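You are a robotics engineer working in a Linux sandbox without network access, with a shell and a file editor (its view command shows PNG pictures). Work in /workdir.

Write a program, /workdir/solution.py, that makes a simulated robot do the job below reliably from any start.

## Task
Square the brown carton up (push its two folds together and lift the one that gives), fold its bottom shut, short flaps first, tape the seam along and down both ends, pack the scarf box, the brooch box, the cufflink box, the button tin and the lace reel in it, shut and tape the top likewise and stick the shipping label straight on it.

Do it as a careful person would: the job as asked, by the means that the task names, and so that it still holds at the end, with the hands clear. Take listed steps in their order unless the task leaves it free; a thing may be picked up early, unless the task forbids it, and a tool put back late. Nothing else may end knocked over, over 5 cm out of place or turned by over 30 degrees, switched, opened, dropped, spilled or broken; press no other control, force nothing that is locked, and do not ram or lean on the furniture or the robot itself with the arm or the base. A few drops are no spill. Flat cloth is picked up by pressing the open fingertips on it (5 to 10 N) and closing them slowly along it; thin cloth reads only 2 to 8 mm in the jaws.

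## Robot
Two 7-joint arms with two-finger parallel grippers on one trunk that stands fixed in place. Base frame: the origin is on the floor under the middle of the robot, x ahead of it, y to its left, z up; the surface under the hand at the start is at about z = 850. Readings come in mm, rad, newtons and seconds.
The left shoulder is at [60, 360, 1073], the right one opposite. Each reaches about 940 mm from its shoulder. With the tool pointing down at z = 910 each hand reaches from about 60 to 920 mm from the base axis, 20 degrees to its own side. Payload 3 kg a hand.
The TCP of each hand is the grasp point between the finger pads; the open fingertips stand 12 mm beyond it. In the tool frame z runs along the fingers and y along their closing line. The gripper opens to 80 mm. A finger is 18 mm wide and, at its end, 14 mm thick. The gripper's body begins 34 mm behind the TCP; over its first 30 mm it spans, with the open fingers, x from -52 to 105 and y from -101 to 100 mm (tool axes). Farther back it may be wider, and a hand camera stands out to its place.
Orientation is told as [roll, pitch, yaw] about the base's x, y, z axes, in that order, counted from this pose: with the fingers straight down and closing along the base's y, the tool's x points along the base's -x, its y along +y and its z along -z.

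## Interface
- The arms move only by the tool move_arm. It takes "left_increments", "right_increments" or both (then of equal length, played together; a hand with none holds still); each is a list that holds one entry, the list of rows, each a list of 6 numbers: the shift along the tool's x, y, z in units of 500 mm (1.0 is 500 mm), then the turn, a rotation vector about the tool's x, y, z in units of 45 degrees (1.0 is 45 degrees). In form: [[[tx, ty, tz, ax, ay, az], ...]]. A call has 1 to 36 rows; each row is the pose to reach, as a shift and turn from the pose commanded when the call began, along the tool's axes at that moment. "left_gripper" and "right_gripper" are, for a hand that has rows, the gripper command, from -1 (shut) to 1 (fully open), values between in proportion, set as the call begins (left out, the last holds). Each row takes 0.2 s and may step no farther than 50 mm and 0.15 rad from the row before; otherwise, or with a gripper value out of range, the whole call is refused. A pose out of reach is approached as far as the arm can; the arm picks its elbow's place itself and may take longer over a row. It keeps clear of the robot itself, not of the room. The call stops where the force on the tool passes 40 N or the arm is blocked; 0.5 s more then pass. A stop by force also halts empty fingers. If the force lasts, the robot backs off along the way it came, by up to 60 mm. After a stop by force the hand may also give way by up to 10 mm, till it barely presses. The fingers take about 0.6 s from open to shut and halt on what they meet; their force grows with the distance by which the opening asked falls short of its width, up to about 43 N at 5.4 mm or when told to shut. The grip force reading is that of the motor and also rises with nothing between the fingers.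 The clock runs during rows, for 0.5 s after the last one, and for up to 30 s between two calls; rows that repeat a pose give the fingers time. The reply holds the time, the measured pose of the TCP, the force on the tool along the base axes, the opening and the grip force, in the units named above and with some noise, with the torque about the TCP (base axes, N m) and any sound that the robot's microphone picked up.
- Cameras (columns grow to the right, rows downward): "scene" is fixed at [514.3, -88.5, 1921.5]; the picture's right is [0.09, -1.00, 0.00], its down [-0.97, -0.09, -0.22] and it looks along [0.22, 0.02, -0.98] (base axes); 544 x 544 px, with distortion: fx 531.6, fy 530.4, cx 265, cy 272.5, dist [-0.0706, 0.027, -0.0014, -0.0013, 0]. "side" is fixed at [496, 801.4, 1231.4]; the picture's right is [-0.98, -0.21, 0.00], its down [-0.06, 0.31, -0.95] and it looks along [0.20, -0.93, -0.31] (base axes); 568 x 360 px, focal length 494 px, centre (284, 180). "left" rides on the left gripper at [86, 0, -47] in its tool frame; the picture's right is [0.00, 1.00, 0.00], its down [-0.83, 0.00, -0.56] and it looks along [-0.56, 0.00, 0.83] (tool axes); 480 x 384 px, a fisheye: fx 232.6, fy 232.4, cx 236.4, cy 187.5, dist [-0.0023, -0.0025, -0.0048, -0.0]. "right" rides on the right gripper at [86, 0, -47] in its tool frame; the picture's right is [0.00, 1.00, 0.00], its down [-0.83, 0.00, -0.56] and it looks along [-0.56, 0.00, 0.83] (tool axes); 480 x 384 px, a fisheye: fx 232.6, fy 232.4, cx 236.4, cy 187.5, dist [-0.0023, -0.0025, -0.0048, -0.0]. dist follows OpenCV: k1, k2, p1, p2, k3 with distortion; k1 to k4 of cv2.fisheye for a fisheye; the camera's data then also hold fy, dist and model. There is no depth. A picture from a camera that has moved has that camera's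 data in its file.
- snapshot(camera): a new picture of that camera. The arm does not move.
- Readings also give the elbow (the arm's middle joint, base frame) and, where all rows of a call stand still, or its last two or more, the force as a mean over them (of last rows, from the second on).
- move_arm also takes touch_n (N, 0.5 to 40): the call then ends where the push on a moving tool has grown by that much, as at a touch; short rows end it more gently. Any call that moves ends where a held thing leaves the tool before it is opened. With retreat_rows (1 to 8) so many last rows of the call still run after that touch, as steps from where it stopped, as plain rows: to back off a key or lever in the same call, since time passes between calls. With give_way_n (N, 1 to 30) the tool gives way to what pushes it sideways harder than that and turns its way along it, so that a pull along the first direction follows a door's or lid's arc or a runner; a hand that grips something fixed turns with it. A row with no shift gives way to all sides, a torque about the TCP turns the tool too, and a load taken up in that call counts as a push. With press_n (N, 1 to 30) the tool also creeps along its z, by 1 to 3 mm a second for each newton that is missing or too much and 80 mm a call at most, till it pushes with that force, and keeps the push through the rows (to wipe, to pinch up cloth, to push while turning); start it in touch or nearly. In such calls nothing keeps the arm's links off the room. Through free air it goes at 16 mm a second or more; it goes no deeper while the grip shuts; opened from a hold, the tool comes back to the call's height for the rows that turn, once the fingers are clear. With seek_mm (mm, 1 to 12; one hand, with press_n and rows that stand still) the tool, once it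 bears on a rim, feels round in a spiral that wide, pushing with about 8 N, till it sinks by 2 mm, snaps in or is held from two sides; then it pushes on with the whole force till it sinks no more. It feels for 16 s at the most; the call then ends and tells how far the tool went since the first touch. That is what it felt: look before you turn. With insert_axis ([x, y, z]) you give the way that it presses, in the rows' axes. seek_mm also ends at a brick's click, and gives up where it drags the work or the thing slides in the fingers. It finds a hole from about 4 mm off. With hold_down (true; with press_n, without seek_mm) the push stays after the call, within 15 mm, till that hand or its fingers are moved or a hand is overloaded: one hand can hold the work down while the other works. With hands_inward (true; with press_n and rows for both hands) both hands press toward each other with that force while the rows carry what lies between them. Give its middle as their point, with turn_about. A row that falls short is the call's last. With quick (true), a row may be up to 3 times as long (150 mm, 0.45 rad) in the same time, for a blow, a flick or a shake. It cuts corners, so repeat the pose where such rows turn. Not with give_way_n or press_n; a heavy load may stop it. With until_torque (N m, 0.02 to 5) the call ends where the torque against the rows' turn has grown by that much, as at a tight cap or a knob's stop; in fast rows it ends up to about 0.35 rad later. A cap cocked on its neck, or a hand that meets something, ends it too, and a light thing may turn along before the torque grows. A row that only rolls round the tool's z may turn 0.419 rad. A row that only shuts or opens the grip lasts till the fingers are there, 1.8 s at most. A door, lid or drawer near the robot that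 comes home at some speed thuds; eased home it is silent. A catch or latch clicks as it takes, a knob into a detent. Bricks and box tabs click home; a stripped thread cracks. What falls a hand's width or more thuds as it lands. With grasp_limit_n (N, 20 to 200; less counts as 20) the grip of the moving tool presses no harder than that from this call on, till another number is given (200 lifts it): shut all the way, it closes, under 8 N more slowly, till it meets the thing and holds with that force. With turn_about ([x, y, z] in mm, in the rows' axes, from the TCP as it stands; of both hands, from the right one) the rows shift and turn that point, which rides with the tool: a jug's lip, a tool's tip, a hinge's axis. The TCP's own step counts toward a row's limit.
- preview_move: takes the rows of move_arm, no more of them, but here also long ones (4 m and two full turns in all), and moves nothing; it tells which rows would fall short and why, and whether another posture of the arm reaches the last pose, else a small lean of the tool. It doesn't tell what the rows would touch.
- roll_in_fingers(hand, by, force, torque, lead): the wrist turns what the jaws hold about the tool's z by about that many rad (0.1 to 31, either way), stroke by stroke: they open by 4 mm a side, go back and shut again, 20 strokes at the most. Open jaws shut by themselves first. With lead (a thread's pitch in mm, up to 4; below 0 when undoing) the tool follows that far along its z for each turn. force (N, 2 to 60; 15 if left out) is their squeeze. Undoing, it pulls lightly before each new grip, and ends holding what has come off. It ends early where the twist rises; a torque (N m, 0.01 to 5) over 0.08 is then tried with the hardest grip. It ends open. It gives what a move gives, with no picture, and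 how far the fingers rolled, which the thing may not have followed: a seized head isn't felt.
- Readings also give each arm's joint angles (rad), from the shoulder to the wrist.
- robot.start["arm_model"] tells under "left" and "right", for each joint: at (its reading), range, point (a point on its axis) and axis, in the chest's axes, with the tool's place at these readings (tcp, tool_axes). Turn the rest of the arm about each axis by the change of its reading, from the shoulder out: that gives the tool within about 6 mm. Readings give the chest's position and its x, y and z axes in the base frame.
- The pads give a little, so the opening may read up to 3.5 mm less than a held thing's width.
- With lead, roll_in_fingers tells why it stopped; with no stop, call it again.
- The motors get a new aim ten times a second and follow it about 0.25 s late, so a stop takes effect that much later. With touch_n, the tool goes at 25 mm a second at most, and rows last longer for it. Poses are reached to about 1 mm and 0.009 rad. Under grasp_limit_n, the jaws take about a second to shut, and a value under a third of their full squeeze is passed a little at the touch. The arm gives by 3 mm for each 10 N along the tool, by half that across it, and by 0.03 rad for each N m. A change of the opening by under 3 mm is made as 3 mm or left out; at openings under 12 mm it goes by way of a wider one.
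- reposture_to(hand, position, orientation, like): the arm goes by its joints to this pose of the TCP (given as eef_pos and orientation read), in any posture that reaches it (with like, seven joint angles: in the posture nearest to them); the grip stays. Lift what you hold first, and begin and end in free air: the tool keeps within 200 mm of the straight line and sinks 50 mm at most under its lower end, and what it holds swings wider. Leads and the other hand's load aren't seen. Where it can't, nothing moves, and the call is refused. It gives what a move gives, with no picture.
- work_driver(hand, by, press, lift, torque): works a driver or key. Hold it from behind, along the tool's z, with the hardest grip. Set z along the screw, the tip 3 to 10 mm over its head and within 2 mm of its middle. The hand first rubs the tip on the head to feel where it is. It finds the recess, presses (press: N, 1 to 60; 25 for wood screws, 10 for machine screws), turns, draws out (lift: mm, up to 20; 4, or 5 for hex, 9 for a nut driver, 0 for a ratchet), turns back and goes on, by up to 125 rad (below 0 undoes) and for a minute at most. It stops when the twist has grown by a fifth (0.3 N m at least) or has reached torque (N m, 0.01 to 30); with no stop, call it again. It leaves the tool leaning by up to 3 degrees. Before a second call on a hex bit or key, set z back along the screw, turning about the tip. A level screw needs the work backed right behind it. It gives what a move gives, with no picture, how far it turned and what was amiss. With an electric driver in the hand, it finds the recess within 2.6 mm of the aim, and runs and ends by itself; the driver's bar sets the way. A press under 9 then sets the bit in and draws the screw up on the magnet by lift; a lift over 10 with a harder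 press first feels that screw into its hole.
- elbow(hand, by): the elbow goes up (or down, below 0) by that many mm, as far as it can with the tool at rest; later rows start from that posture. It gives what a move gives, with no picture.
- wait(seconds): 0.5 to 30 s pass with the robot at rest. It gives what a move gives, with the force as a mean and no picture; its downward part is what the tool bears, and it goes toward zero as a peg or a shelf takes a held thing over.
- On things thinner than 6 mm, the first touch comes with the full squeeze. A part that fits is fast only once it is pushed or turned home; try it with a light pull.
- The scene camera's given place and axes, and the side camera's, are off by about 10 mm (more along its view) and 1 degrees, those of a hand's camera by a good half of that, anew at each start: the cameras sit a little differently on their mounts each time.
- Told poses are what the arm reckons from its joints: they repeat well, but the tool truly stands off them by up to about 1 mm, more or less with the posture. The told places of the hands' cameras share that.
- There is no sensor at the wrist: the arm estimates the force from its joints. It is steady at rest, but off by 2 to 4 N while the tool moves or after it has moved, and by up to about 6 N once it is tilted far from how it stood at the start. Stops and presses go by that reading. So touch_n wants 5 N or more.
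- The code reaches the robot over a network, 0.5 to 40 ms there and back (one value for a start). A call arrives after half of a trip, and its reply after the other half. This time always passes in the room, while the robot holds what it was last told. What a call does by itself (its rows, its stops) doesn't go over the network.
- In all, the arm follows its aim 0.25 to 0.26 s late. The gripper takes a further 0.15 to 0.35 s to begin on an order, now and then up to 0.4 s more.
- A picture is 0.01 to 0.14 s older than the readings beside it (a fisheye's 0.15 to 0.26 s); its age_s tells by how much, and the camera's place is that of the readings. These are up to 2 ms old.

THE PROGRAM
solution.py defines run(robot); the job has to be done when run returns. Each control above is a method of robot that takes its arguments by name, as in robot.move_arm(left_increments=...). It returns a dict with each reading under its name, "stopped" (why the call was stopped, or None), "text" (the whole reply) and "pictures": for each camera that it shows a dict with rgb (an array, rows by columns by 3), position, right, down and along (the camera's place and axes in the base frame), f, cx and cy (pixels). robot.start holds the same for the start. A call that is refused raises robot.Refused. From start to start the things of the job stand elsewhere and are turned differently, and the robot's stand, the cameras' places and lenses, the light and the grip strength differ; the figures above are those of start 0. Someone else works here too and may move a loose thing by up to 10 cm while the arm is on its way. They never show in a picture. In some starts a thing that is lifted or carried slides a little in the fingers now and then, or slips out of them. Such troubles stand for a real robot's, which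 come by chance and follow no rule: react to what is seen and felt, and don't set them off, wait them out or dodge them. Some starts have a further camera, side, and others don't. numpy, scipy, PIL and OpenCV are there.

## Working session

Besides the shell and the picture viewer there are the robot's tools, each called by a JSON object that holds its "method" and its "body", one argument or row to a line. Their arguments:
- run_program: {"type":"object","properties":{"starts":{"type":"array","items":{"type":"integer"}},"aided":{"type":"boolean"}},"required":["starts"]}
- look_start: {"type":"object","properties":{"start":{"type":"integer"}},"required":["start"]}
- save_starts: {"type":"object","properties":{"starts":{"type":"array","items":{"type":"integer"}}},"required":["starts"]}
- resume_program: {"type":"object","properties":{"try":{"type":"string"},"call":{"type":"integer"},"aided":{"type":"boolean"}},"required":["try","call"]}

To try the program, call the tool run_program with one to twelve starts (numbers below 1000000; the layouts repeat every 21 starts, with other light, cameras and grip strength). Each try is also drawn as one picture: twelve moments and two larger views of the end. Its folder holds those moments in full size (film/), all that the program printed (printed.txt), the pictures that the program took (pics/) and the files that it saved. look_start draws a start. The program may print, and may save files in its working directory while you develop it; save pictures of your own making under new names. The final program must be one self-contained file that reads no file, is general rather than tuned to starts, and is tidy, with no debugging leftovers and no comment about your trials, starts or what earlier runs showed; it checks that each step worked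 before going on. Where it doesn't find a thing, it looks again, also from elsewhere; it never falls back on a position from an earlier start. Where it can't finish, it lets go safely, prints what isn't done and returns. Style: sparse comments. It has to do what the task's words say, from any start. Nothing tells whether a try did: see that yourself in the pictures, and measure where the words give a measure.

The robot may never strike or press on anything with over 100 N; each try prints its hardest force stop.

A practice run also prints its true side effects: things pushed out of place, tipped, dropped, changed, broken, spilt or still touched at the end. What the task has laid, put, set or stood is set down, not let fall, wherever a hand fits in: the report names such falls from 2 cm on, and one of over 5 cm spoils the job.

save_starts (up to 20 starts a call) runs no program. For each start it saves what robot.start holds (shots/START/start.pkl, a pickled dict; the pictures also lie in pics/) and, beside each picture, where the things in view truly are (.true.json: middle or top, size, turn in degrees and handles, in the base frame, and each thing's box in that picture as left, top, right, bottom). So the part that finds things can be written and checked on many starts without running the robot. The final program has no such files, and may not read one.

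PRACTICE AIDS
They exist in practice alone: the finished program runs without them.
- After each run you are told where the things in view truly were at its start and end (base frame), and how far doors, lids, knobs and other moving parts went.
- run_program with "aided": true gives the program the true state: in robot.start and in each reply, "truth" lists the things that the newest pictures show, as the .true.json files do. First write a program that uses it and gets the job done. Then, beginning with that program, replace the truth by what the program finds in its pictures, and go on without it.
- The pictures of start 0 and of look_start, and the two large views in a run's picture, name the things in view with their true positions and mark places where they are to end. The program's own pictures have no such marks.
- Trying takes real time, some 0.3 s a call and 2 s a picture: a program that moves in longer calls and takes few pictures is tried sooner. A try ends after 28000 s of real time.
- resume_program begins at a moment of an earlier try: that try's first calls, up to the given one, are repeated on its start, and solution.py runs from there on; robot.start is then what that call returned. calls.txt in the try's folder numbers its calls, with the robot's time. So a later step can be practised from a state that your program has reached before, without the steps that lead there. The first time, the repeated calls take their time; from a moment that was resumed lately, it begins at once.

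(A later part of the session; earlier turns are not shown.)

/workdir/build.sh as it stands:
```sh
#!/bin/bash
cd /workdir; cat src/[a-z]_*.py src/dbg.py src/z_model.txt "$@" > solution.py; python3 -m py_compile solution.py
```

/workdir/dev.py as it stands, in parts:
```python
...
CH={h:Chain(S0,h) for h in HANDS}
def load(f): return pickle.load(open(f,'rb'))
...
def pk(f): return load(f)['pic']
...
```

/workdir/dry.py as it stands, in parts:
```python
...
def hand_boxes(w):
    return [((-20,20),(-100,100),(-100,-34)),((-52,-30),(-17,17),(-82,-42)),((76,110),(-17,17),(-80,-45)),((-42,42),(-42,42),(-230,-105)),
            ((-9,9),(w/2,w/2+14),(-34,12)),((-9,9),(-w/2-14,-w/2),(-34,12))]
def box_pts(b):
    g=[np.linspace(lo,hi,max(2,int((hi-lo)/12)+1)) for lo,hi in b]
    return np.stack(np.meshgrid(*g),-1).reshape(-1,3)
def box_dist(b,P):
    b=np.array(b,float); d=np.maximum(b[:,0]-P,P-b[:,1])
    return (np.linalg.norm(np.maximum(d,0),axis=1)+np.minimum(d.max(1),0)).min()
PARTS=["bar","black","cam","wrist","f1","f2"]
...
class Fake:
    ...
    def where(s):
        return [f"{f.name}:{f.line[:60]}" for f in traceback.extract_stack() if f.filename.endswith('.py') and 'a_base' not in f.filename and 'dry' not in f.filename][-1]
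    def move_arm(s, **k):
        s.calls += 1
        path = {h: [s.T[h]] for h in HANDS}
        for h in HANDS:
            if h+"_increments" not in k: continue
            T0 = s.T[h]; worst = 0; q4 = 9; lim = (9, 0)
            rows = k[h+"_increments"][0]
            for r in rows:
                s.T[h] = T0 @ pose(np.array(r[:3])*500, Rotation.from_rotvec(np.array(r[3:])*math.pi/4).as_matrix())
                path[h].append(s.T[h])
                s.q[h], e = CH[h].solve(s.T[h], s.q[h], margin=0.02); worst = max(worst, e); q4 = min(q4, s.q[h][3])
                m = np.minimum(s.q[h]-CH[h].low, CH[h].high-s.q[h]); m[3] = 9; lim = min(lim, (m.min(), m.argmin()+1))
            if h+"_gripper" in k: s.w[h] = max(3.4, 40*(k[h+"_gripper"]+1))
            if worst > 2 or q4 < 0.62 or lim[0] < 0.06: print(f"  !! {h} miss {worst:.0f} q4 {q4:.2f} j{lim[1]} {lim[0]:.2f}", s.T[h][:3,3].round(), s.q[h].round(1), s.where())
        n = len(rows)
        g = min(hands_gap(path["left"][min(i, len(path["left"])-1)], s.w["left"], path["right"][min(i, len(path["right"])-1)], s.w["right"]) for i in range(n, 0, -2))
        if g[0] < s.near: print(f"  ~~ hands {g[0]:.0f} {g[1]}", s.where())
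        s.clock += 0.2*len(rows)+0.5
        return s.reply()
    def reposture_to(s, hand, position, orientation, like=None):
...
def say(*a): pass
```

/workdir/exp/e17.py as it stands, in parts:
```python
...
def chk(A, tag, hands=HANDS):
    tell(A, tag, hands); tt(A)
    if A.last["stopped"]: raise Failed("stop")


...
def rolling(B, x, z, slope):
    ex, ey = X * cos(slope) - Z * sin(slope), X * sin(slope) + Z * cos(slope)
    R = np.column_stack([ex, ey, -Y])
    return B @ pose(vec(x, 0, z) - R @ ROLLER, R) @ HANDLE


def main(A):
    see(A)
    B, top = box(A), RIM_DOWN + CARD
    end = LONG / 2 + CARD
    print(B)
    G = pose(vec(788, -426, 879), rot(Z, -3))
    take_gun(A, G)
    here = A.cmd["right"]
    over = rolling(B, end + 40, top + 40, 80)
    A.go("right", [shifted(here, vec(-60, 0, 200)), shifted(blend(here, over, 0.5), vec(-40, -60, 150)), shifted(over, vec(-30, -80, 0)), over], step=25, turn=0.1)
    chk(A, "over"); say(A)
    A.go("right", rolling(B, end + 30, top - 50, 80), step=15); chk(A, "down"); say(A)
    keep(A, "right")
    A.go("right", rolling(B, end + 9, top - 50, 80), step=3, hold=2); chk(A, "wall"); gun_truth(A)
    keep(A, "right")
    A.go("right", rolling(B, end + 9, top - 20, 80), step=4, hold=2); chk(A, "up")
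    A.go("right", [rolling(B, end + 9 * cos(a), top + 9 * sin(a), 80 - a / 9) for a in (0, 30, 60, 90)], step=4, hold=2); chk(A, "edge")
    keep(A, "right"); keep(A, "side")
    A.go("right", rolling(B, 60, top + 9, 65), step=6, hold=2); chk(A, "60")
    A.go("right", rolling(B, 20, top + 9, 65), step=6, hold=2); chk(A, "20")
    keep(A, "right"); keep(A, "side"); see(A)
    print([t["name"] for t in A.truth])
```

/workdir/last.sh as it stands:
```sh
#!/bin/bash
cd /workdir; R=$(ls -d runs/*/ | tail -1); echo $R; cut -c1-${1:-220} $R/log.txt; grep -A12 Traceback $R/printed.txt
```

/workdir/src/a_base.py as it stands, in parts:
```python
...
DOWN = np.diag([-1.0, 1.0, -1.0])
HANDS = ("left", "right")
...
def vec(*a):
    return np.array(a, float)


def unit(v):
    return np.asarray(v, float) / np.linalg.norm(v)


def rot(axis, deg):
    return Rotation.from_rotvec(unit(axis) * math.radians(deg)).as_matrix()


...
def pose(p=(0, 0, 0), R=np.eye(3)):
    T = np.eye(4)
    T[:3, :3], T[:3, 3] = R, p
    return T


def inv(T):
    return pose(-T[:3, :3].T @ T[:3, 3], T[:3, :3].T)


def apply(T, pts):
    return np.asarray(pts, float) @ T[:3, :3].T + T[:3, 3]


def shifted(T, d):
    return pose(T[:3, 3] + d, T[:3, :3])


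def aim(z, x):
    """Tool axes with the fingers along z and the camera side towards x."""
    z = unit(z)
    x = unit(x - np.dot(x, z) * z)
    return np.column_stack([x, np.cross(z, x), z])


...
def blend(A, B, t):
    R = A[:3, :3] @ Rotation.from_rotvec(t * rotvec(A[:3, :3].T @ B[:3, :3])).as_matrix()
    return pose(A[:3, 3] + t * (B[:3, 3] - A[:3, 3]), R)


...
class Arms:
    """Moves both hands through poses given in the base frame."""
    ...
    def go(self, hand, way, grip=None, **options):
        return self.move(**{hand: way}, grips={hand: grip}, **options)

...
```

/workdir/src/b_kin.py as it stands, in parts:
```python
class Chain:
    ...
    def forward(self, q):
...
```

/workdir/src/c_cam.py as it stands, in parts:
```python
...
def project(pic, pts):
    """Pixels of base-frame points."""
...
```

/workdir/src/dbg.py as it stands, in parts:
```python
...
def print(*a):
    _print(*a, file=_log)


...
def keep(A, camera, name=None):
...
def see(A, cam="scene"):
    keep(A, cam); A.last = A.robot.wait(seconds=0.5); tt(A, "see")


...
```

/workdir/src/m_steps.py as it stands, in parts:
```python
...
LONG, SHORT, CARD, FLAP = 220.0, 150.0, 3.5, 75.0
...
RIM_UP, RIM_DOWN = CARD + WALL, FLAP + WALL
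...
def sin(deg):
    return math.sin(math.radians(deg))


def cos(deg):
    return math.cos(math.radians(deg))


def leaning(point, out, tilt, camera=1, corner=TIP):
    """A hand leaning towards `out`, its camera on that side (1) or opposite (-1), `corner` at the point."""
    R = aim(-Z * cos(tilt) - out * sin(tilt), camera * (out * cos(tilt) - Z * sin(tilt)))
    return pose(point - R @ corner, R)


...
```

```bash
cd /workdir && cat mont.py; ls runs/040_start2; python3 - <<'EOF'
import cv2,glob,numpy as np
fs=sorted(glob.glob('/workdir/runs/040_start2/p*.png'))
print(fs)
ims=[cv2.imread(f) for f in fs[2:]]
H=400
ims=[cv2.resize(i,(int(i.shape[1]*H/i.shape[0]),H)) for i in ims]
r1=np.hstack(ims[:3]);r2=np.hstack(ims[3:])
w=max(r1.shape[1],r2.shape[1])
pad=lambda r:np.pad(r,((0,0),(0,w-r.shape[1]),(0,0)))
cv2.imwrite('/workdir/v/a.png',np.vstack([pad(r1),pad(r2)]))
EOF
```

```text
import cv2,numpy as np,sys
def mont(files,dst,cols=3,k=1.0,labels=None,box=None):
    ims=[]
    for i,f in enumerate(files):
        im=cv2.imread(f) if isinstance(f,str) else f.copy()
        if box: im=im[box[1]:box[3],box[0]:box[2]]
        im=cv2.resize(im,None,fx=k,fy=k,interpolation=cv2.INTER_CUBIC if k>1 else cv2.INTER_AREA)
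        cv2.putText(im,str(labels[i]) if labels else (f.split('/')[-1] if isinstance(f,str) else str(i)),(4,16),0,0.55,(0,255,255),2)
        ims.append(im)
    H=max(i.shape[0] for i in ims);W=max(i.shape[1] for i in ims)
    rows=(len(ims)+cols-1)//cols
    out=np.zeros((rows*H,cols*W,3),np.uint8)
    for n,i in enumerate(ims): out[n//cols*H:n//cols*H+i.shape[0],n%cols*W:n%cols*W+i.shape[1]]=i
    cv2.imwrite(dst,out)
if __name__=='__main__':
    mont(sys.argv[4:],sys.argv[1],int(sys.argv[2]),float(sys.argv[3]))
calls.txt
film
film.png
log.txt
p01_scene.pkl
p01_scene.png
p02_right.pkl
p02_right.png
p03_right.pkl
p03_right.png
p04_right.pkl
p04_right.png
p05_side.pkl
p05_side.png
p06_right.pkl
p06_right.png
p07_side.pkl
p07_side.png
p08_scene.pkl
p08_scene.png
pics
printed.txt
solution.py
['/workdir/runs/040_start2/p01_scene.png', '/workdir/runs/040_start2/p02_right.png', '/workdir/runs/040_start2/p03_right.png', '/workdir/runs/040_start2/p04_right.png', '/workdir/runs/040_start2/p05_side.png', '/workdir/runs/040_start2/p06_right.png', '/workdir/runs/040_start2/p07_side.png', '/workdir/runs/040_start2/p08_scene.png']
```

View /workdir/v/a.png

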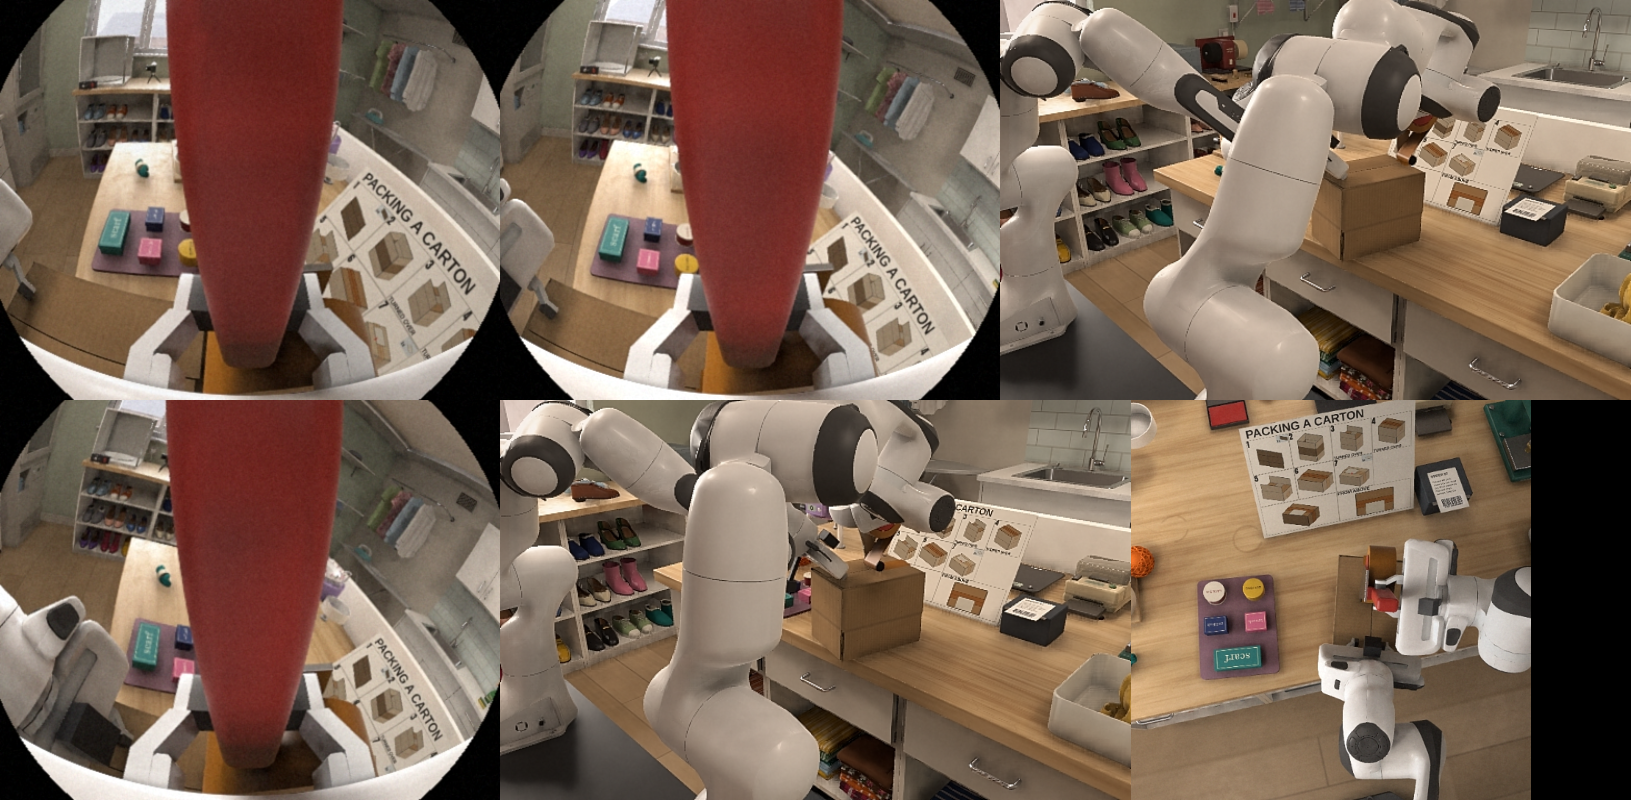

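```bash
cd /workdir && tail -3 runs/040_start2/calls.txt; python3 - <<'EOF'
s=open('/workdir/exp/e17.py').read()
head=s[:s.index('def main')]
open('/workdir/exp/e18.py','w').write(head+'''def main(A):
    B, top = pose(vec(702, -38.9, 850), rot(Z, -16.7)), RIM_DOWN + CARD
    end = LONG / 2 + CARD
    ahead, side = B[:3, 0], B[:3, 1]
    def aside(z): return leaning(apply(B, vec(-10, 62, top + z)), side, 25, corner=vec(9, 0, 12))
    here = A.cmd["left"]
    A.go("left", [shifted(here, 20 * Z), shifted(blend(here, aside(20), 0.5), 25 * side + 10 * Z), aside(20)], step=15, grip=80); chk(A, "aside")
    A.go("left", aside(-4), step=5, hold=1); chk(A, "press"); say(A)
    A.go("right", rolling(B, -40, top + 9, 58), step=6, hold=1); chk(A, "-40")
    A.go("right", rolling(B, -end, top + 9, 45), step=6, hold=1); chk(A, "end")
    A.go("right", [rolling(B, -end - 9 * sin(a), top + 9 * cos(a), 45 - a / 9) for a in (30, 60, 90)], step=4, hold=1); chk(A, "edge")
    for d in (20, 45, 70):
        A.go("right", rolling(B, -end - 9, top - d, 35), step=4, hold=1); chk(A, d)
    keep(A, "side"); say(A)
    for a in (45, 52, 57, 62, 67):
        A.go("right", rolling(B, -end - 9, top - 70, a), turn=0.04, hold=1); chk(A, a)
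    keep(A, "side")
    A.go("right", rolling(B, -end - 40, top - 70, 55), step=4, hold=1); chk(A, "off")
    keep(A, "side")
    A.go("right", [rolling(B, -end - 60, top, 50), shifted(rolling(B, -end - 40, top + 60, 60), -200 * side)], step=15, hold=1); chk(A, "away")
    keep(A, "side")
    A.go("left", aside(60), step=15); chk(A, "free")
    A.go("left", cam_pose(apply(B, vec(-60, 0, top)), 230, -40, 45)); keep(A, "left"); see(A)
    print([t["name"] for t in A.truth])
''')
EOF
cat > t2.py <<'EOF'
exec(open('dev.py').read()); exec(open('dry.py').read())
exec(open('exp/e17.py').read())
B=pose(vec(702,-39,850),rot(Z,-17))
box=lambda A:B
def cam_pose(target, dist, az, el, roll=0):
    d = vec(cos(el)*cos(az), cos(el)*sin(az), -sin(el)); c = target - d*dist; h = vec(cos(az), sin(az), 0)
    side = rot(d, roll) @ np.cross(Z, h); z = rot(side, 34.1) @ d; R = aim(z, rot(side, 90) @ z)
    return pose(c - R @ vec(86, 0, -47), R)
A=Arms(Fake()); A.truth=[]
A.go("left",leaning(apply(B,vec(-85,0,180)),-B[:3,0],45,corner=vec(9,0,12)),grip=46)
main(A)
exec(open('exp/e18.py').read())
main(A)
EOF
python3 t2.py && ./build.sh exp/e18.py
```

```text
130 239.5 s snapshot
131 239.5 s snapshot
132 240.5 s wait
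[[  0.96   0.29   0.   702.  ]
 [ -0.29   0.96   0.   -39.  ]
 [  0.     0.     1.   850.  ]
 [  0.     0.     0.     1.  ]]
[]
  ~~ hands 14 wrist/bar <module>:main(A)
[]
```

{"method": "resume_program", "body": {
  "try": "040_start2",
  "call": 132,
  "aided": true
}}

```text
start 2: the program ran to its end; ended at 249 s after 5 calls; force stops 0; side effects: pc carton back bottom is still touched; pc gun is still touched; picture: runs/041_start2/film.png
truly, at the start (base frame, mm): brown carton middle [715.0, -15.0, 852.0], turned -95.0 degrees; scarf box middle [686.0, 278.0, 872.0], turned 83.0 degrees; brown carton inside top [671.0, -11.0, 928.0], turned -95.0 degrees; brooch box middle [765.0, 220.0, 871.0], turned 83.0 degrees; cufflink box middle [776.0, 315.0, 873.0], turned 83.0 degrees; button tin middle [847.0, 210.0, 873.0], turned 83.0 degrees; lace reel middle [859.0, 305.0, 873.0], turned 83.0 degrees; shipping label middle [984.0, -318.0, 925.0], turned -89.0 degrees; brown carton back bottom flap middle [615.0, -157.0, 861.0], turned to 0.0 degrees (shut 90.0, open 0.0); brown carton right bottom flap middle [616.0, -192.0, 854.0], turned to -0.0 degrees (shut 90.0, open 0.0); brown carton back wall middle [703.0, -164.0, 861.0], turned to 178.0 degrees (shut 90.0, open 0.0); brown carton right wall middle [701.0, -199.0, 854.0], turned to 2.0 degrees (shut 90.0, open 0.0); brown carton front bottom flap middle [627.0, -8.0, 852.0], turned to 0.0 degrees (shut 90.0, open 0.0); brown carton left bottom flap middle [633.0, 27.0, 858.0], turned to 0.0 degrees (shut 90.0, open 0.0); brown carton back top flap middle [792.0, -171.0, 861.0], turned to 0.0 degrees (shut 90.0, open 0.0); brown carton left wall middle [718.0, 20.0, 858.0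], turned to 2.0 degrees (shut 90.0, open 0.0)
truly, at the end (base frame, mm): brown carton middle [679.0, -110.0, 976.0], turned -17.0 degrees; scarf box middle [686.0, 278.0, 872.0], turned 83.0 degrees; brooch box middle [765.0, 220.0, 871.0], turned 83.0 degrees; cufflink box middle [776.0, 315.0, 873.0], turned 83.0 degrees; button tin middle [847.0, 210.0, 873.0], turned 83.0 degrees; lace reel middle [859.0, 305.0, 873.0], turned 83.0 degrees; shipping label middle [984.0, -318.0, 925.0], turned -89.0 degrees; brown carton back bottom flap middle [716.0, -1.0, 1027.0], turned to 90.2 degrees (shut 90.0, open 0.0); brown carton back wall middle [727.0, 36.0, 976.0], turned to 91.5 degrees (shut 90.0, open 0.0); red tape gun middle [663.0, -28.0, 1189.0], turned -11.0 degrees; brown carton left bottom flap middle [632.0, -17.0, 1023.0], turned to 90.0 degrees (shut 90.0, open 0.0); brown carton front bottom flap middle [690.0, -73.0, 1027.0], turned to 90.3 degrees (shut 90.0, open 0.0); brown carton right bottom flap middle [773.0, -57.0, 1023.0], turned to 90.0 degrees (shut 90.0, open 0.0); brown carton left wall middle [596.0, -5.0, 976.0], turned to 88.5 degrees (shut 90.0, open 0.0); brown carton back top flap middle [726.0, 35.0, 888.0], turned to 1.8 degrees (shut 90.0, open 0.0); brown carton left top flap middle [596.0, -5.0, 892.0], turned to 0.0 degrees (shut 90.0, open 0.0)
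truly, parts that move: brown carton back bottom flap turns from 90 (shut) to 0 (open) degrees: 0 at the start, 0 to 90.3 on the way, 90.2 at the end; brown carton right bottom flap turns from 90 (shut) to 0 (open) degrees: -0 at the start, -0 to 90 on the way, 90 at the end; brown carton back wall turns from 90 (shut) to 0 (open) degrees: 178 at the start, 91.5 to 178 on the way, 91.5 at the end; brown carton right wall turns from 90 (shut) to 0 (open) degrees: 2 at the start, 2 to 88.5 on the way, 88.5 at the end; brown carton front bottom flap turns from 90 (shut) to 0 (open) degrees: 0 at the start, 0 to 90.3 on the way, 90.3 at the end; brown carton left bottom flap turns from 90 (shut) to 0 (open) degrees: 0 at the start, 0 to 90 on the way, 90 at the end; brown carton back top flap turns from 90 (shut) to 0 (open) degrees: 0 at the start, 0 to 1.8 on the way, 1.8 at the end; brown carton left wall turns from 90 (shut) to 0 (open) degrees: 2 at the start, 2 to 88.5 on the way, 88.5 at the end
```

```bash
cd /workdir && ./last.sh 200; R=$(ls -d runs/*/ | tail -1); python3 mont.py v/a.png 3 0.9 $R/p0*.png
```

```text
runs/041_start2/
[aside] t=244.1 | l [ 709   21 1060] e4.8/0.00 F[-0.2 -0.3  0.4] w80.0 | r [ 671  -30 1225] e2.1/0.01 F[-2.6  4.4 -0.2] w22.0 // the left forearm leant on something, up to 8 N
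       wall=88 b[L90 R90 F90 B90] t[- - - -] at [702.  -38.2 976.3] yaw -16.8 v[   0    0 -100]
[press] t=245.8 | l [ 709   21 1043] e2.9/0.00 F[-1.   0.6 12.8] w80.0 | r [ 671  -29 1225] e1.2/0.00 F[-2.1  4.9 -0.7] w22.0 // the left forearm leant on something, up to 9 N
       wall=88 b[L90 R90 F90 B90] t[- - - -] at [702.  -38.1 976.3] yaw -16.7 v[   0    0 -100]
[ 0.7  0.6 -0.4  1.3  0.7  1.3 -1.7] [-0.   0.1  0.3  1.9  1.8  1.   0.6]
FAILED ['main:648', 'go:140', 'move:134'] right hand out of reach, approached as far as the arm can: row 9 (row 9: the arm would meet the other arm; short by 6.0 mm and 0.0 rad)
[fail] t=248.1 | l [ 709   22 1043] e3.2/0.01 F[-1.2  1.7 11.9] w80.0 | r [ 626  -17 1221] e0.0/0.00 F[-0.7  0.5  0.5] w22.0 // right hand out of reach, approached as far as the arm can: row 9 (row 9:
[ 0.7  0.6 -0.4  1.3  0.7  1.3 -1.7] [0.  0.  0.4 2.  1.9 1.  0.4]
      see wall=88 b[L90 R90 F90 B90] t[- - - -] at [702.9 -37.  976.3] yaw -16.6 v[   0    0 -100]
```

View /workdir/v/a.png

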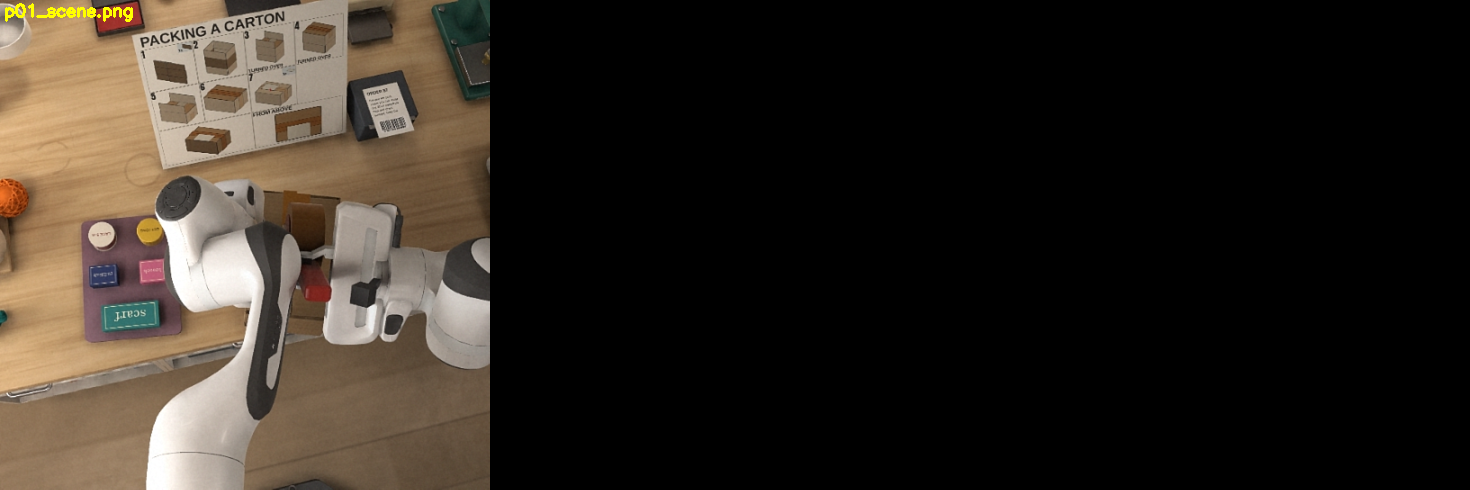

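```bash
cd /workdir && python3 - <<'EOF'
exec(open('dev.py').read())
for h,q in (('left',[0.7,0.6,-0.4,1.3,0.7,1.3,-1.7]),('right',[0,0,0.4,2.0,1.9,1.0,0.4])):
    T,P,Ax=CH[h].forward(np.array(q))
    print(h,T[:3,3]); print(np.hstack([P,Ax]))
EOF
cat >> dry.py <<'EOF'
def arm_balls(h, q):
    T, P, Ax = CH[h].forward(q); z = T[:3, 2]; out = []
    def cap(a, b, r, name): out.extend((a + (b - a) * t, r, name) for t in np.linspace(0, 1, max(2, int(np.linalg.norm(b - a) / 30) + 1)))
    w = P[5]; fore = unit(Ax[4] * np.sign(np.dot(Ax[4], w - P[3])))
    cap(P[1], P[3], 65, "upper"); cap(P[3] - 60 * Ax[3], P[3] + 60 * Ax[3], 65, "elbow"); cap(w - 380 * fore, w - 200 * fore, 58, "fore")
    s = PADDLE * Ax[5]
    cap(w - 200 * fore + 30 * s, w + 85 * s, 42, "paddle"); cap(w, w + 75 * s, 55, "j6")
    cap(w, T[:3, 3] - 210 * z, 48, "link6"); cap(T[:3, 3] - 250 * z, T[:3, 3] - 140 * z, 48, "j7")
    return out
def hand_cloud(T, w, gun):
    P = np.vstack([box_pts(b) for b in hand_boxes(w)])
    if gun:
        G = np.vstack([box_pts(b) for b in (((-153, -33), (-27, -5), (-17, 17)), ((-19, 91), (-47, 62), (-29, 29)), ((91, 154), (-59, 10), (-29, 29)))])
        P = np.vstack([P, apply(inv(pose(vec(-48, -16, -1), DOWN)), G)])
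    return apply(T, P)
def arms_gap(s):
    balls = {h: arm_balls(h, s.q[h]) for h in HANDS}; best = (99, "")
    for h, o in (HANDS, HANDS[::-1]):
        cloud = hand_cloud(s.T[o], s.w[o], o == "right" and s.gun)
        C = np.array([b[0] for b in balls[o]]); Rr = np.array([b[1] for b in balls[o]])
        for c, r, n in balls[h]:
            best = min(best, (np.linalg.norm(cloud - c, axis=1).min() - r, f"{h} {n}/hand"))
            d = np.linalg.norm(C - c, axis=1) - r - Rr
            best = min(best, (d.min(), f"{h} {n}/{balls[o][d.argmin()][2]}"))
    if s.gun:
        M = inv(s.T["left"]); cloud = apply(M, hand_cloud(s.T["right"], 22, True))
        best = min(best, *[(box_dist(b, cloud), "left " + n + "/gun") for b, n in zip(hand_boxes(s.w["left"]), PARTS)])
    return best
PADDLE = 1; Fake.gun = False
EOF
python3 - <<'EOF'
s=open('/workdir/dry.py').read()
s=s.replace('''        path = {h: [s.T[h]] for h in HANDS}
''','''        path = {h: [s.T[h]] for h in HANDS}; qs = {h: [s.q[h]] for h in HANDS}
''').replace('''q4 = min(q4, s.q[h][3])
''','''q4 = min(q4, s.q[h][3]); qs[h].append(s.q[h])
''').replace('''        s.clock += 0.2*len(rows)+0.5
''','''        if s.near > 0:
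            from types import SimpleNamespace as NS
            g = min((*arms_gap(NS(q={h: qs[h][min(i, len(qs[h])-1)] for h in HANDS}, T={h: path[h][min(i, len(qs[h])-1)] for h in HANDS}, w=s.w, gun=s.gun)), i, n) for i in range(n, 0, -3))
            if g[0] < s.near: print(f"  ~~ arms {g[0]:.0f} {g[1]} row {g[2]}/{g[3]}", s.where())
        s.clock += 0.2*len(rows)+0.5
''')
s=s.replace('''return [f"{f.name}:{f.line[:60]}" for f in traceback.extract_stack() if f.filename.endswith('.py') and 'a_base' not in f.filename and 'dry' not in f.filename][-1]''','''return [f"{f.name}:{f.lineno}:{f.line[:60]}" for f in traceback.extract_stack() if f.filename.endswith('.py') and 'a_base' not in f.filename and 'dry' not in f.filename][-1]''')
s+='''
def use(f): exec(compile(open(f).read(), f, 'exec'), globals())
def cam_pose(target, dist, az, el, roll=0):
    d = vec(cos(el)*cos(az), cos(el)*sin(az), -sin(el)); c = target - d*dist; h = vec(cos(az), sin(az), 0)
    side = rot(d, roll) @ np.cross(Z, h); z = rot(side, 34.1) @ d; R = aim(z, rot(side, 90) @ z)
    return pose(c - R @ vec(86, 0, -47), R)
'''
open('/workdir/dry.py','w').write(s)
EOF
python3 - <<'EOF'
import os; os.chdir('/workdir')
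exec(open('dev.py').read()); exec(open('dry.py').read())
F=Fake([[0.7,0.6,-0.4,1.3,0.7,1.3,-1.7],[0,0,0.4,2.0,1.9,1.0,0.4]]); F.gun=True; F.w['right']=22
for PADDLE in (1,-1): print(PADDLE, arms_gap(F))
pic=pk('runs/041_start2/p01_scene.pkl'); st=load('runs/041_start2/p01_scene.pkl')['state']
ims=[]
for PADDLE in (1,-1):
    im=pic['rgb'][:,:,::-1].copy()
    for h in HANDS:
        for c,r,n in arm_balls(h,np.array(st[h+'_joint angles'])):
            p=project(pic,c); d=np.dot(c-pic['position'],pic['along']); cv2.circle(im,tuple(p.astype(int)),int(r*pic['f']/d),(0,255,0),1)
    ims.append(im)
cv2.imwrite('v/a.png',np.hstack(ims))
EOF
```

```text
left [ 696.69   -6.1  1070.35]
[[  59.96  360.02 1073.      0.      0.     -1.  ]
 [  59.96  360.02 1073.      0.64    0.77    0.  ]
 [ 196.51  245.15 1333.84   -0.43    0.36   -0.83]
 [ 265.14  229.37 1290.9     0.35    0.91    0.22]
 [ 633.48   96.41 1260.3    -0.92    0.28    0.28]
 [ 633.48   96.41 1260.3     0.14    0.89   -0.43]
 [ 707.98   35.94 1160.39    0.11    0.42    0.9 ]]
right [ 614.04    4.63 1264.23]
[[  60.24 -359.98 1073.      0.      0.      1.  ]
 [  60.24 -359.98 1073.     -0.      1.      0.  ]
 [  60.25 -359.95 1389.04   -0.     -0.      1.  ]
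 [ 136.21 -327.83 1388.99   -0.39    0.92   -0.  ]
 [ 489.4  -178.33 1304.3     0.84    0.35   -0.42]
 [ 489.4  -178.33 1304.3     0.49   -0.14    0.86]
 [ 589.37  -92.25 1261.97    0.25    0.97    0.02]]
1 (np.float64(-19.44039395550334), 'left bar/gun')
-1 (np.float64(-41.55228653276824), 'left j6/hand')
```

View /workdir/v/a.png

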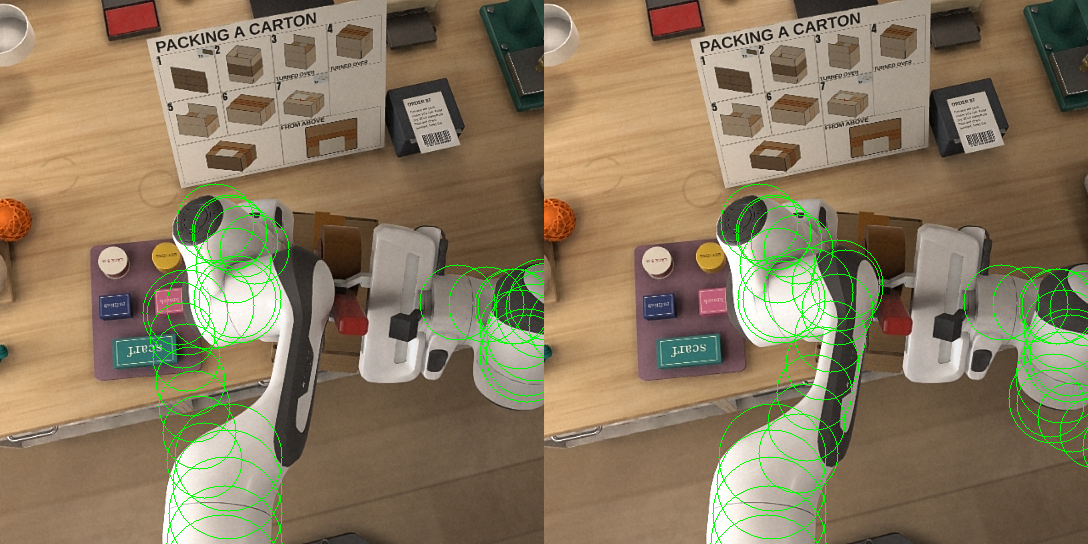

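```bash
cd /workdir && sed -i 's/^PADDLE = 1/PADDLE = -1/; s/cap(w - 200 \* fore + 30 \* s, w + 85 \* s, 42, "paddle")/cap(w - 200 * fore + 65 * s, w + 90 * s, 38, "paddle")/' dry.py && python3 - <<'EOF'
s=open('/workdir/exp/e18.py').read()
s=s.replace('side, 25, corner','side, 55, corner').replace('''[shifted(here, 20 * Z), shifted(blend(here, aside(20), 0.5), 25 * side + 10 * Z), aside(20)]''','''[shifted(here, 15 * Z - 20 * ahead), shifted(blend(here, aside(20), 0.4), 40 * side - 35 * ahead + 15 * Z), shifted(aside(25), 20 * side), aside(20)]''')
open('/workdir/exp/e18.py','w').write(s)
EOF
cat > t2.py <<'EOF'
exec(open('dev.py').read()); exec(open('dry.py').read())
use('exp/e17.py')
B=pose(vec(702,-39,850),rot(Z,-17))
box=lambda A:B
A=Arms(Fake([[1.6,0.4,-1.,2.1,0.7,0.,-0.2],[0,0.2,0.4,1.8,-0.4,1,-0.7]])); A.truth=[]
A.go("left",leaning(apply(B,vec(-85,0,180)),-B[:3,0],45,corner=vec(9,0,12)),grip=46)
Fake.gun=True; Fake.near=35
main(A)
use('exp/e18.py')
main(A)
EOF
python3 t2.py && ./build.sh exp/e18.py
```

```text
  ~~ hands 18 bar/bar <module>:6:A.go("left",leaning(apply(B,vec(-85,0,180)),-B[:3,0],45,corn
[[  0.96   0.29   0.   702.  ]
 [ -0.29   0.96   0.   -39.  ]
 [  0.     0.     1.   850.  ]
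 [  0.     0.     0.     1.  ]]
  ~~ hands 31 bar/bar take_gun:14:A.ready("right", pose(vec(*(G @ HANDLE)[:2, 3] - (40, -30), 
  ~~ arms -11 left black/gun row 3/3 take_gun:14:A.ready("right", pose(vec(*(G @ HANDLE)[:2, 3] - (40, -30), 
  ~~ hands 23 wrist/bar main:51:A.go("right", rolling(B, 20, top + 9, 65), step=6, hold=2); 
  ~~ arms 23 left wrist/gun row 9/9 main:51:A.go("right", rolling(B, 20, top + 9, 65), step=6, hold=2); 
[]
  ~~ hands 23 black/bar main:38:A.go("left", [shifted(here, 15 * Z - 20 * ahead), shifted(bl
  ~~ arms 23 left black/gun row 2/17 main:38:A.go("left", [shifted(here, 15 * Z - 20 * ahead), shifted(bl
  ~~ arms 23 left f1/gun row 3/6 main:39:A.go("left", aside(-4), step=5, hold=1); chk(A, "press"); sa
  ~~ arms 23 left f2/gun row 15/15 main:40:A.go("right", rolling(B, -40, top + 9, 58), step=6, hold=1);
  ~~ arms 23 left f2/gun row 5/20 main:41:A.go("right", rolling(B, -end, top + 9, 45), step=6, hold=1)
  ~~ arms 33 left f2/gun row 1/13 main:42:A.go("right", [rolling(B, -end - 9 * sin(a), top + 9 * cos(a
  ~~ arms 29 left f2/gun row 6/6 main:44:A.go("right", rolling(B, -end - 9, top - d, 35), step=4, hol
  ~~ arms 28 left f2/gun row 2/8 main:44:A.go("right", rolling(B, -end - 9, top - d, 35), step=4, hol
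  ~~ arms 33 left f2/gun row 5/5 main:47:A.go("right", rolling(B, -end - 9, top - 70, a), turn=0.04, 
  ~~ arms 28 left f2/gun row 4/4 main:47:A.go("right", rolling(B, -end - 9, top - 70, a), turn=0.04, 
  ~~ arms 24 left f2/gun row 4/4 main:47:A.go("right", rolling(B, -end - 9, top - 70, a), turn=0.04, 
  ~~ arms 23 left f2/gun row 4/4 main:47:A.go("right", rolling(B, -end - 9, top - 70, a), turn=0.04, 
  ~~ arms 23 left f2/gun row 1/19 main:49:A.go("right", rolling(B, -end - 40, top - 70, 55), step=4, h
[]
```

{"method": "resume_program", "body": {
  "try": "040_start2",
  "call": 132,
  "aided": true
}}

```text
start 2: the program ran to its end; ended at 285 s after 24 calls; force stops 0; side effects: pc gun is still touched; picture: runs/042_start2/film.png
truly, at the start (base frame, mm): brown carton middle [715.0, -15.0, 852.0], turned -95.0 degrees; scarf box middle [686.0, 278.0, 872.0], turned 83.0 degrees; brown carton inside top [671.0, -11.0, 928.0], turned -95.0 degrees; brooch box middle [765.0, 220.0, 871.0], turned 83.0 degrees; cufflink box middle [776.0, 315.0, 873.0], turned 83.0 degrees; button tin middle [847.0, 210.0, 873.0], turned 83.0 degrees; lace reel middle [859.0, 305.0, 873.0], turned 83.0 degrees; shipping label middle [984.0, -318.0, 925.0], turned -89.0 degrees; brown carton back bottom flap middle [615.0, -157.0, 861.0], turned to 0.0 degrees (shut 90.0, open 0.0); brown carton right bottom flap middle [616.0, -192.0, 854.0], turned to -0.0 degrees (shut 90.0, open 0.0); brown carton back wall middle [703.0, -164.0, 861.0], turned to 178.0 degrees (shut 90.0, open 0.0); brown carton right wall middle [701.0, -199.0, 854.0], turned to 2.0 degrees (shut 90.0, open 0.0); brown carton front bottom flap middle [627.0, -8.0, 852.0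], turned to 0.0 degrees (shut 90.0, open 0.0); brown carton left bottom flap middle [633.0, 27.0, 858.0], turned to 0.0 degrees (shut 90.0, open 0.0); brown carton back top flap middle [792.0, -171.0, 861.0], turned to 0.0 degrees (shut 90.0, open 0.0); brown carton left wall middle [718.0, 20.0, 858.0], turned to 2.0 degrees (shut 90.0, open 0.0)
truly, at the end (base frame, mm): brown carton middle [699.0, -117.0, 976.0], turned -14.0 degrees; scarf box middle [686.0, 278.0, 872.0], turned 83.0 degrees; brown carton inside top [717.0, -42.0, 1021.0], turned -14.0 degrees; brooch box middle [765.0, 220.0, 871.0], turned 83.0 degrees; cufflink box middle [776.0, 315.0, 873.0], turned 83.0 degrees; button tin middle [847.0, 210.0, 873.0], turned 83.0 degrees; lace reel middle [859.0, 305.0, 873.0], turned 83.0 degrees; shipping label middle [984.0, -318.0, 925.0], turned -89.0 degrees; red tape gun middle [468.0, -177.0, 1237.0], turned -15.0 degrees; brown carton left bottom flap middle [647.0, -26.0, 1023.0], turned to 89.9 degrees (shut 90.0, open 0.0); brown carton left wall middle [610.0, -16.0, 976.0], turned to 88.5 degrees (shut 90.0, open 0.0); brown carton back bottom flap middle [730.0, -6.0, 1027.0], turned to 90.2 degrees (shut 90.0, open 0.0); brown carton front bottom flap middle [708.0, -80.0, 1027.0], turned to 90.2 degrees (shut 90.0, open 0.0); brown carton back wall middle [739.0, 32.0, 976.0], turned to 91.5 degrees (shut 90.0, open 0.0); brown carton right bottom flap middle [791.0, -59.0, 1023.0], turned to 89.9 degrees (shut 90.0, open 0.0); brown carton left top flap middle [610.0, -16.0, 892.0], turned to 0.0 degrees (shut 90.0, open 0.0)
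truly, parts that move: brown carton back bottom flap turns from 90 (shut) to 0 (open) degrees: 0 at the start, 0 to 90.2 on the way, 90.2 at the end; brown carton right bottom flap turns from 90 (shut) to 0 (open) degrees: -0 at the start, -0 to 90 on the way, 89.9 at the end; brown carton back wall turns from 90 (shut) to 0 (open) degrees: 178 at the start, 91.5 to 178 on the way, 91.5 at the end; brown carton right wall turns from 90 (shut) to 0 (open) degrees: 2 at the start, 2 to 2 on the way, 2 at the end; brown carton front bottom flap turns from 90 (shut) to 0 (open) degrees: 0 at the start, 0 to 90.3 on the way, 90.2 at the end; brown carton left bottom flap turns from 90 (shut) to 0 (open) degrees: 0 at the start, 0 to 90 on the way, 89.9 at the end; brown carton back top flap turns from 90 (shut) to 0 (open) degrees: 0 at the start, 0 to 0.7 on the way, 0.6 at the end; brown carton left wall turns from 90 (shut) to 0 (open) degrees: 2 at the start, 2 to 88.5 on the way, 88.5 at the end
```

```bash
cd /workdir && ./last.sh 170 | grep -v "wall=88 b\[L90 R90 F90 B90\]"; R=$(ls -d runs/*/ | tail -1); python3 mont.py v/a.png 3 0.9 $R/p0*.png
```

```text
runs/042_start2/
[aside] t=244.7 | l [ 711   29 1060] e4.1/0.00 F[ 1.  -1.2 -0.2] w80.0 | r [ 671  -28 1225] e0.2/0.01 F[-3.3  5.8 -0.3] w22.0
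[press] t=246.4 | l [ 712   28 1043] e2.5/0.00 F[ 0.5 -1.9 12.9] w80.0 | r [ 671  -28 1225] e0.2/0.00 F[-2.7  5.9 -0.6] w22.0
[ 0.4  0.7 -0.3  1.4  1.1  1.4 -2. ] [-0.   0.1  0.3  1.9  1.8  1.   0.6]
[-40] t=250.0 | l [ 712   28 1043] e2.5/0.00 F[ 1.  -2.1 13. ] w80.0 | r [ 592   -5 1217] e1.0/0.01 F[-2.   5.  -0.8] w21.9 // heard: rip, rip
[end] t=254.5 | l [ 712   28 1043] e2.5/0.00 F[ 0.5 -2.  12.5] w80.0 | r [ 486   28 1195] e0.9/0.02 F[-2.1  4.8 -7.9] w22.0 // heard: rip, rip
[edge] t=257.6 | l [ 712   28 1043] e2.5/0.00 F[ 0.7 -2.2 12.8] w80.0 | r [ 453   38 1166] e2.0/0.02 F[-2.   5.4 -6.5] w22.0
[20] t=259.3 | l [ 712   28 1043] e2.5/0.00 F[ 0.7 -2.2 12.8] w80.0 | r [ 452   38 1145] e1.6/0.02 F[-2.3  6.  -7.5] w22.0
[45] t=261.4 | l [ 712   28 1043] e2.5/0.00 F[ 0.6 -1.9 12.8] w80.0 | r [ 452   38 1120] e1.8/0.02 F[-2.7  6.6 -6.8] w22.0
[70] t=263.5 | l [ 712   28 1043] e2.5/0.00 F[ 0.6 -1.9 12.9] w80.0 | r [ 452   38 1095] e1.9/0.02 F[-3.   5.7 -6. ] w22.0
[ 0.4  0.7 -0.3  1.4  1.1  1.4 -2. ] [ 0.1 -0.2  0.5  2.5  2.4  1.1 -0.4]
[45] t=265.3 | l [ 712   28 1043] e2.5/0.00 F[ 0.7 -2.  12.9] w80.0 | r [ 476   32 1117] e2.5/0.01 F[-3.3  7.  -8.1] w22.0
[52] t=266.8 | l [ 712   28 1043] e2.5/0.00 F[ 0.7 -2.  12.7] w80.0 | r [ 494   26 1130] e3.8/0.02 F[-8.9  7.4 -6.7] w22.0
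[57] t=268.1 | l [ 712   28 1043] e2.5/0.00 F[ 0.8 -2.  12.5] w80.0 | r [ 508   22 1138] e4.0/0.02 F[-8.8  7.8 -3.9] w22.0
[62] t=269.4 | l [ 712   28 1043] e2.5/0.00 F[ 0.6 -2.  12.4] w80.0 | r [ 524   18 1145] e4.2/0.02 F[-11.3   7.5  -2.9] w22.0
[67] t=270.7 | l [ 711   28 1043] e2.5/0.00 F[ 0.6 -1.9 12.3] w80.0 | r [ 538   14 1150] e6.0/0.02 F[-10.5   6.9  -1.7] w22.0
[off] t=275.1 | l [ 712   28 1043] e2.5/0.00 F[ 0.9 -2.  12.5] w80.0 | r [ 475   32 1134] e1.6/0.02 F[-1.4  6.  -6.7] w22.0 // heard: snap
[away] t=279.8 | l [ 712   28 1043] e2.5/0.00 F[ 1.  -1.7 12.6] w80.0 | r [ 432 -166 1269] e1.2/0.01 F[-3.   6.6 -8.5] w22.0
[free] t=281.4 | l [ 712   28 1100] e4.5/0.01 F[ 1.3 -1.7 -1.1] w80.0 | r [ 432 -165 1269] e1.4/0.01 F[-2.2  6.3 -7.3] w22.0
['brown carton', 'scarf box', 'brown carton inside', 'brooch box', 'cufflink box', 'button tin', 'lace reel', 'shipping label', 'red tape gun', 'brown carton left bottom 
```

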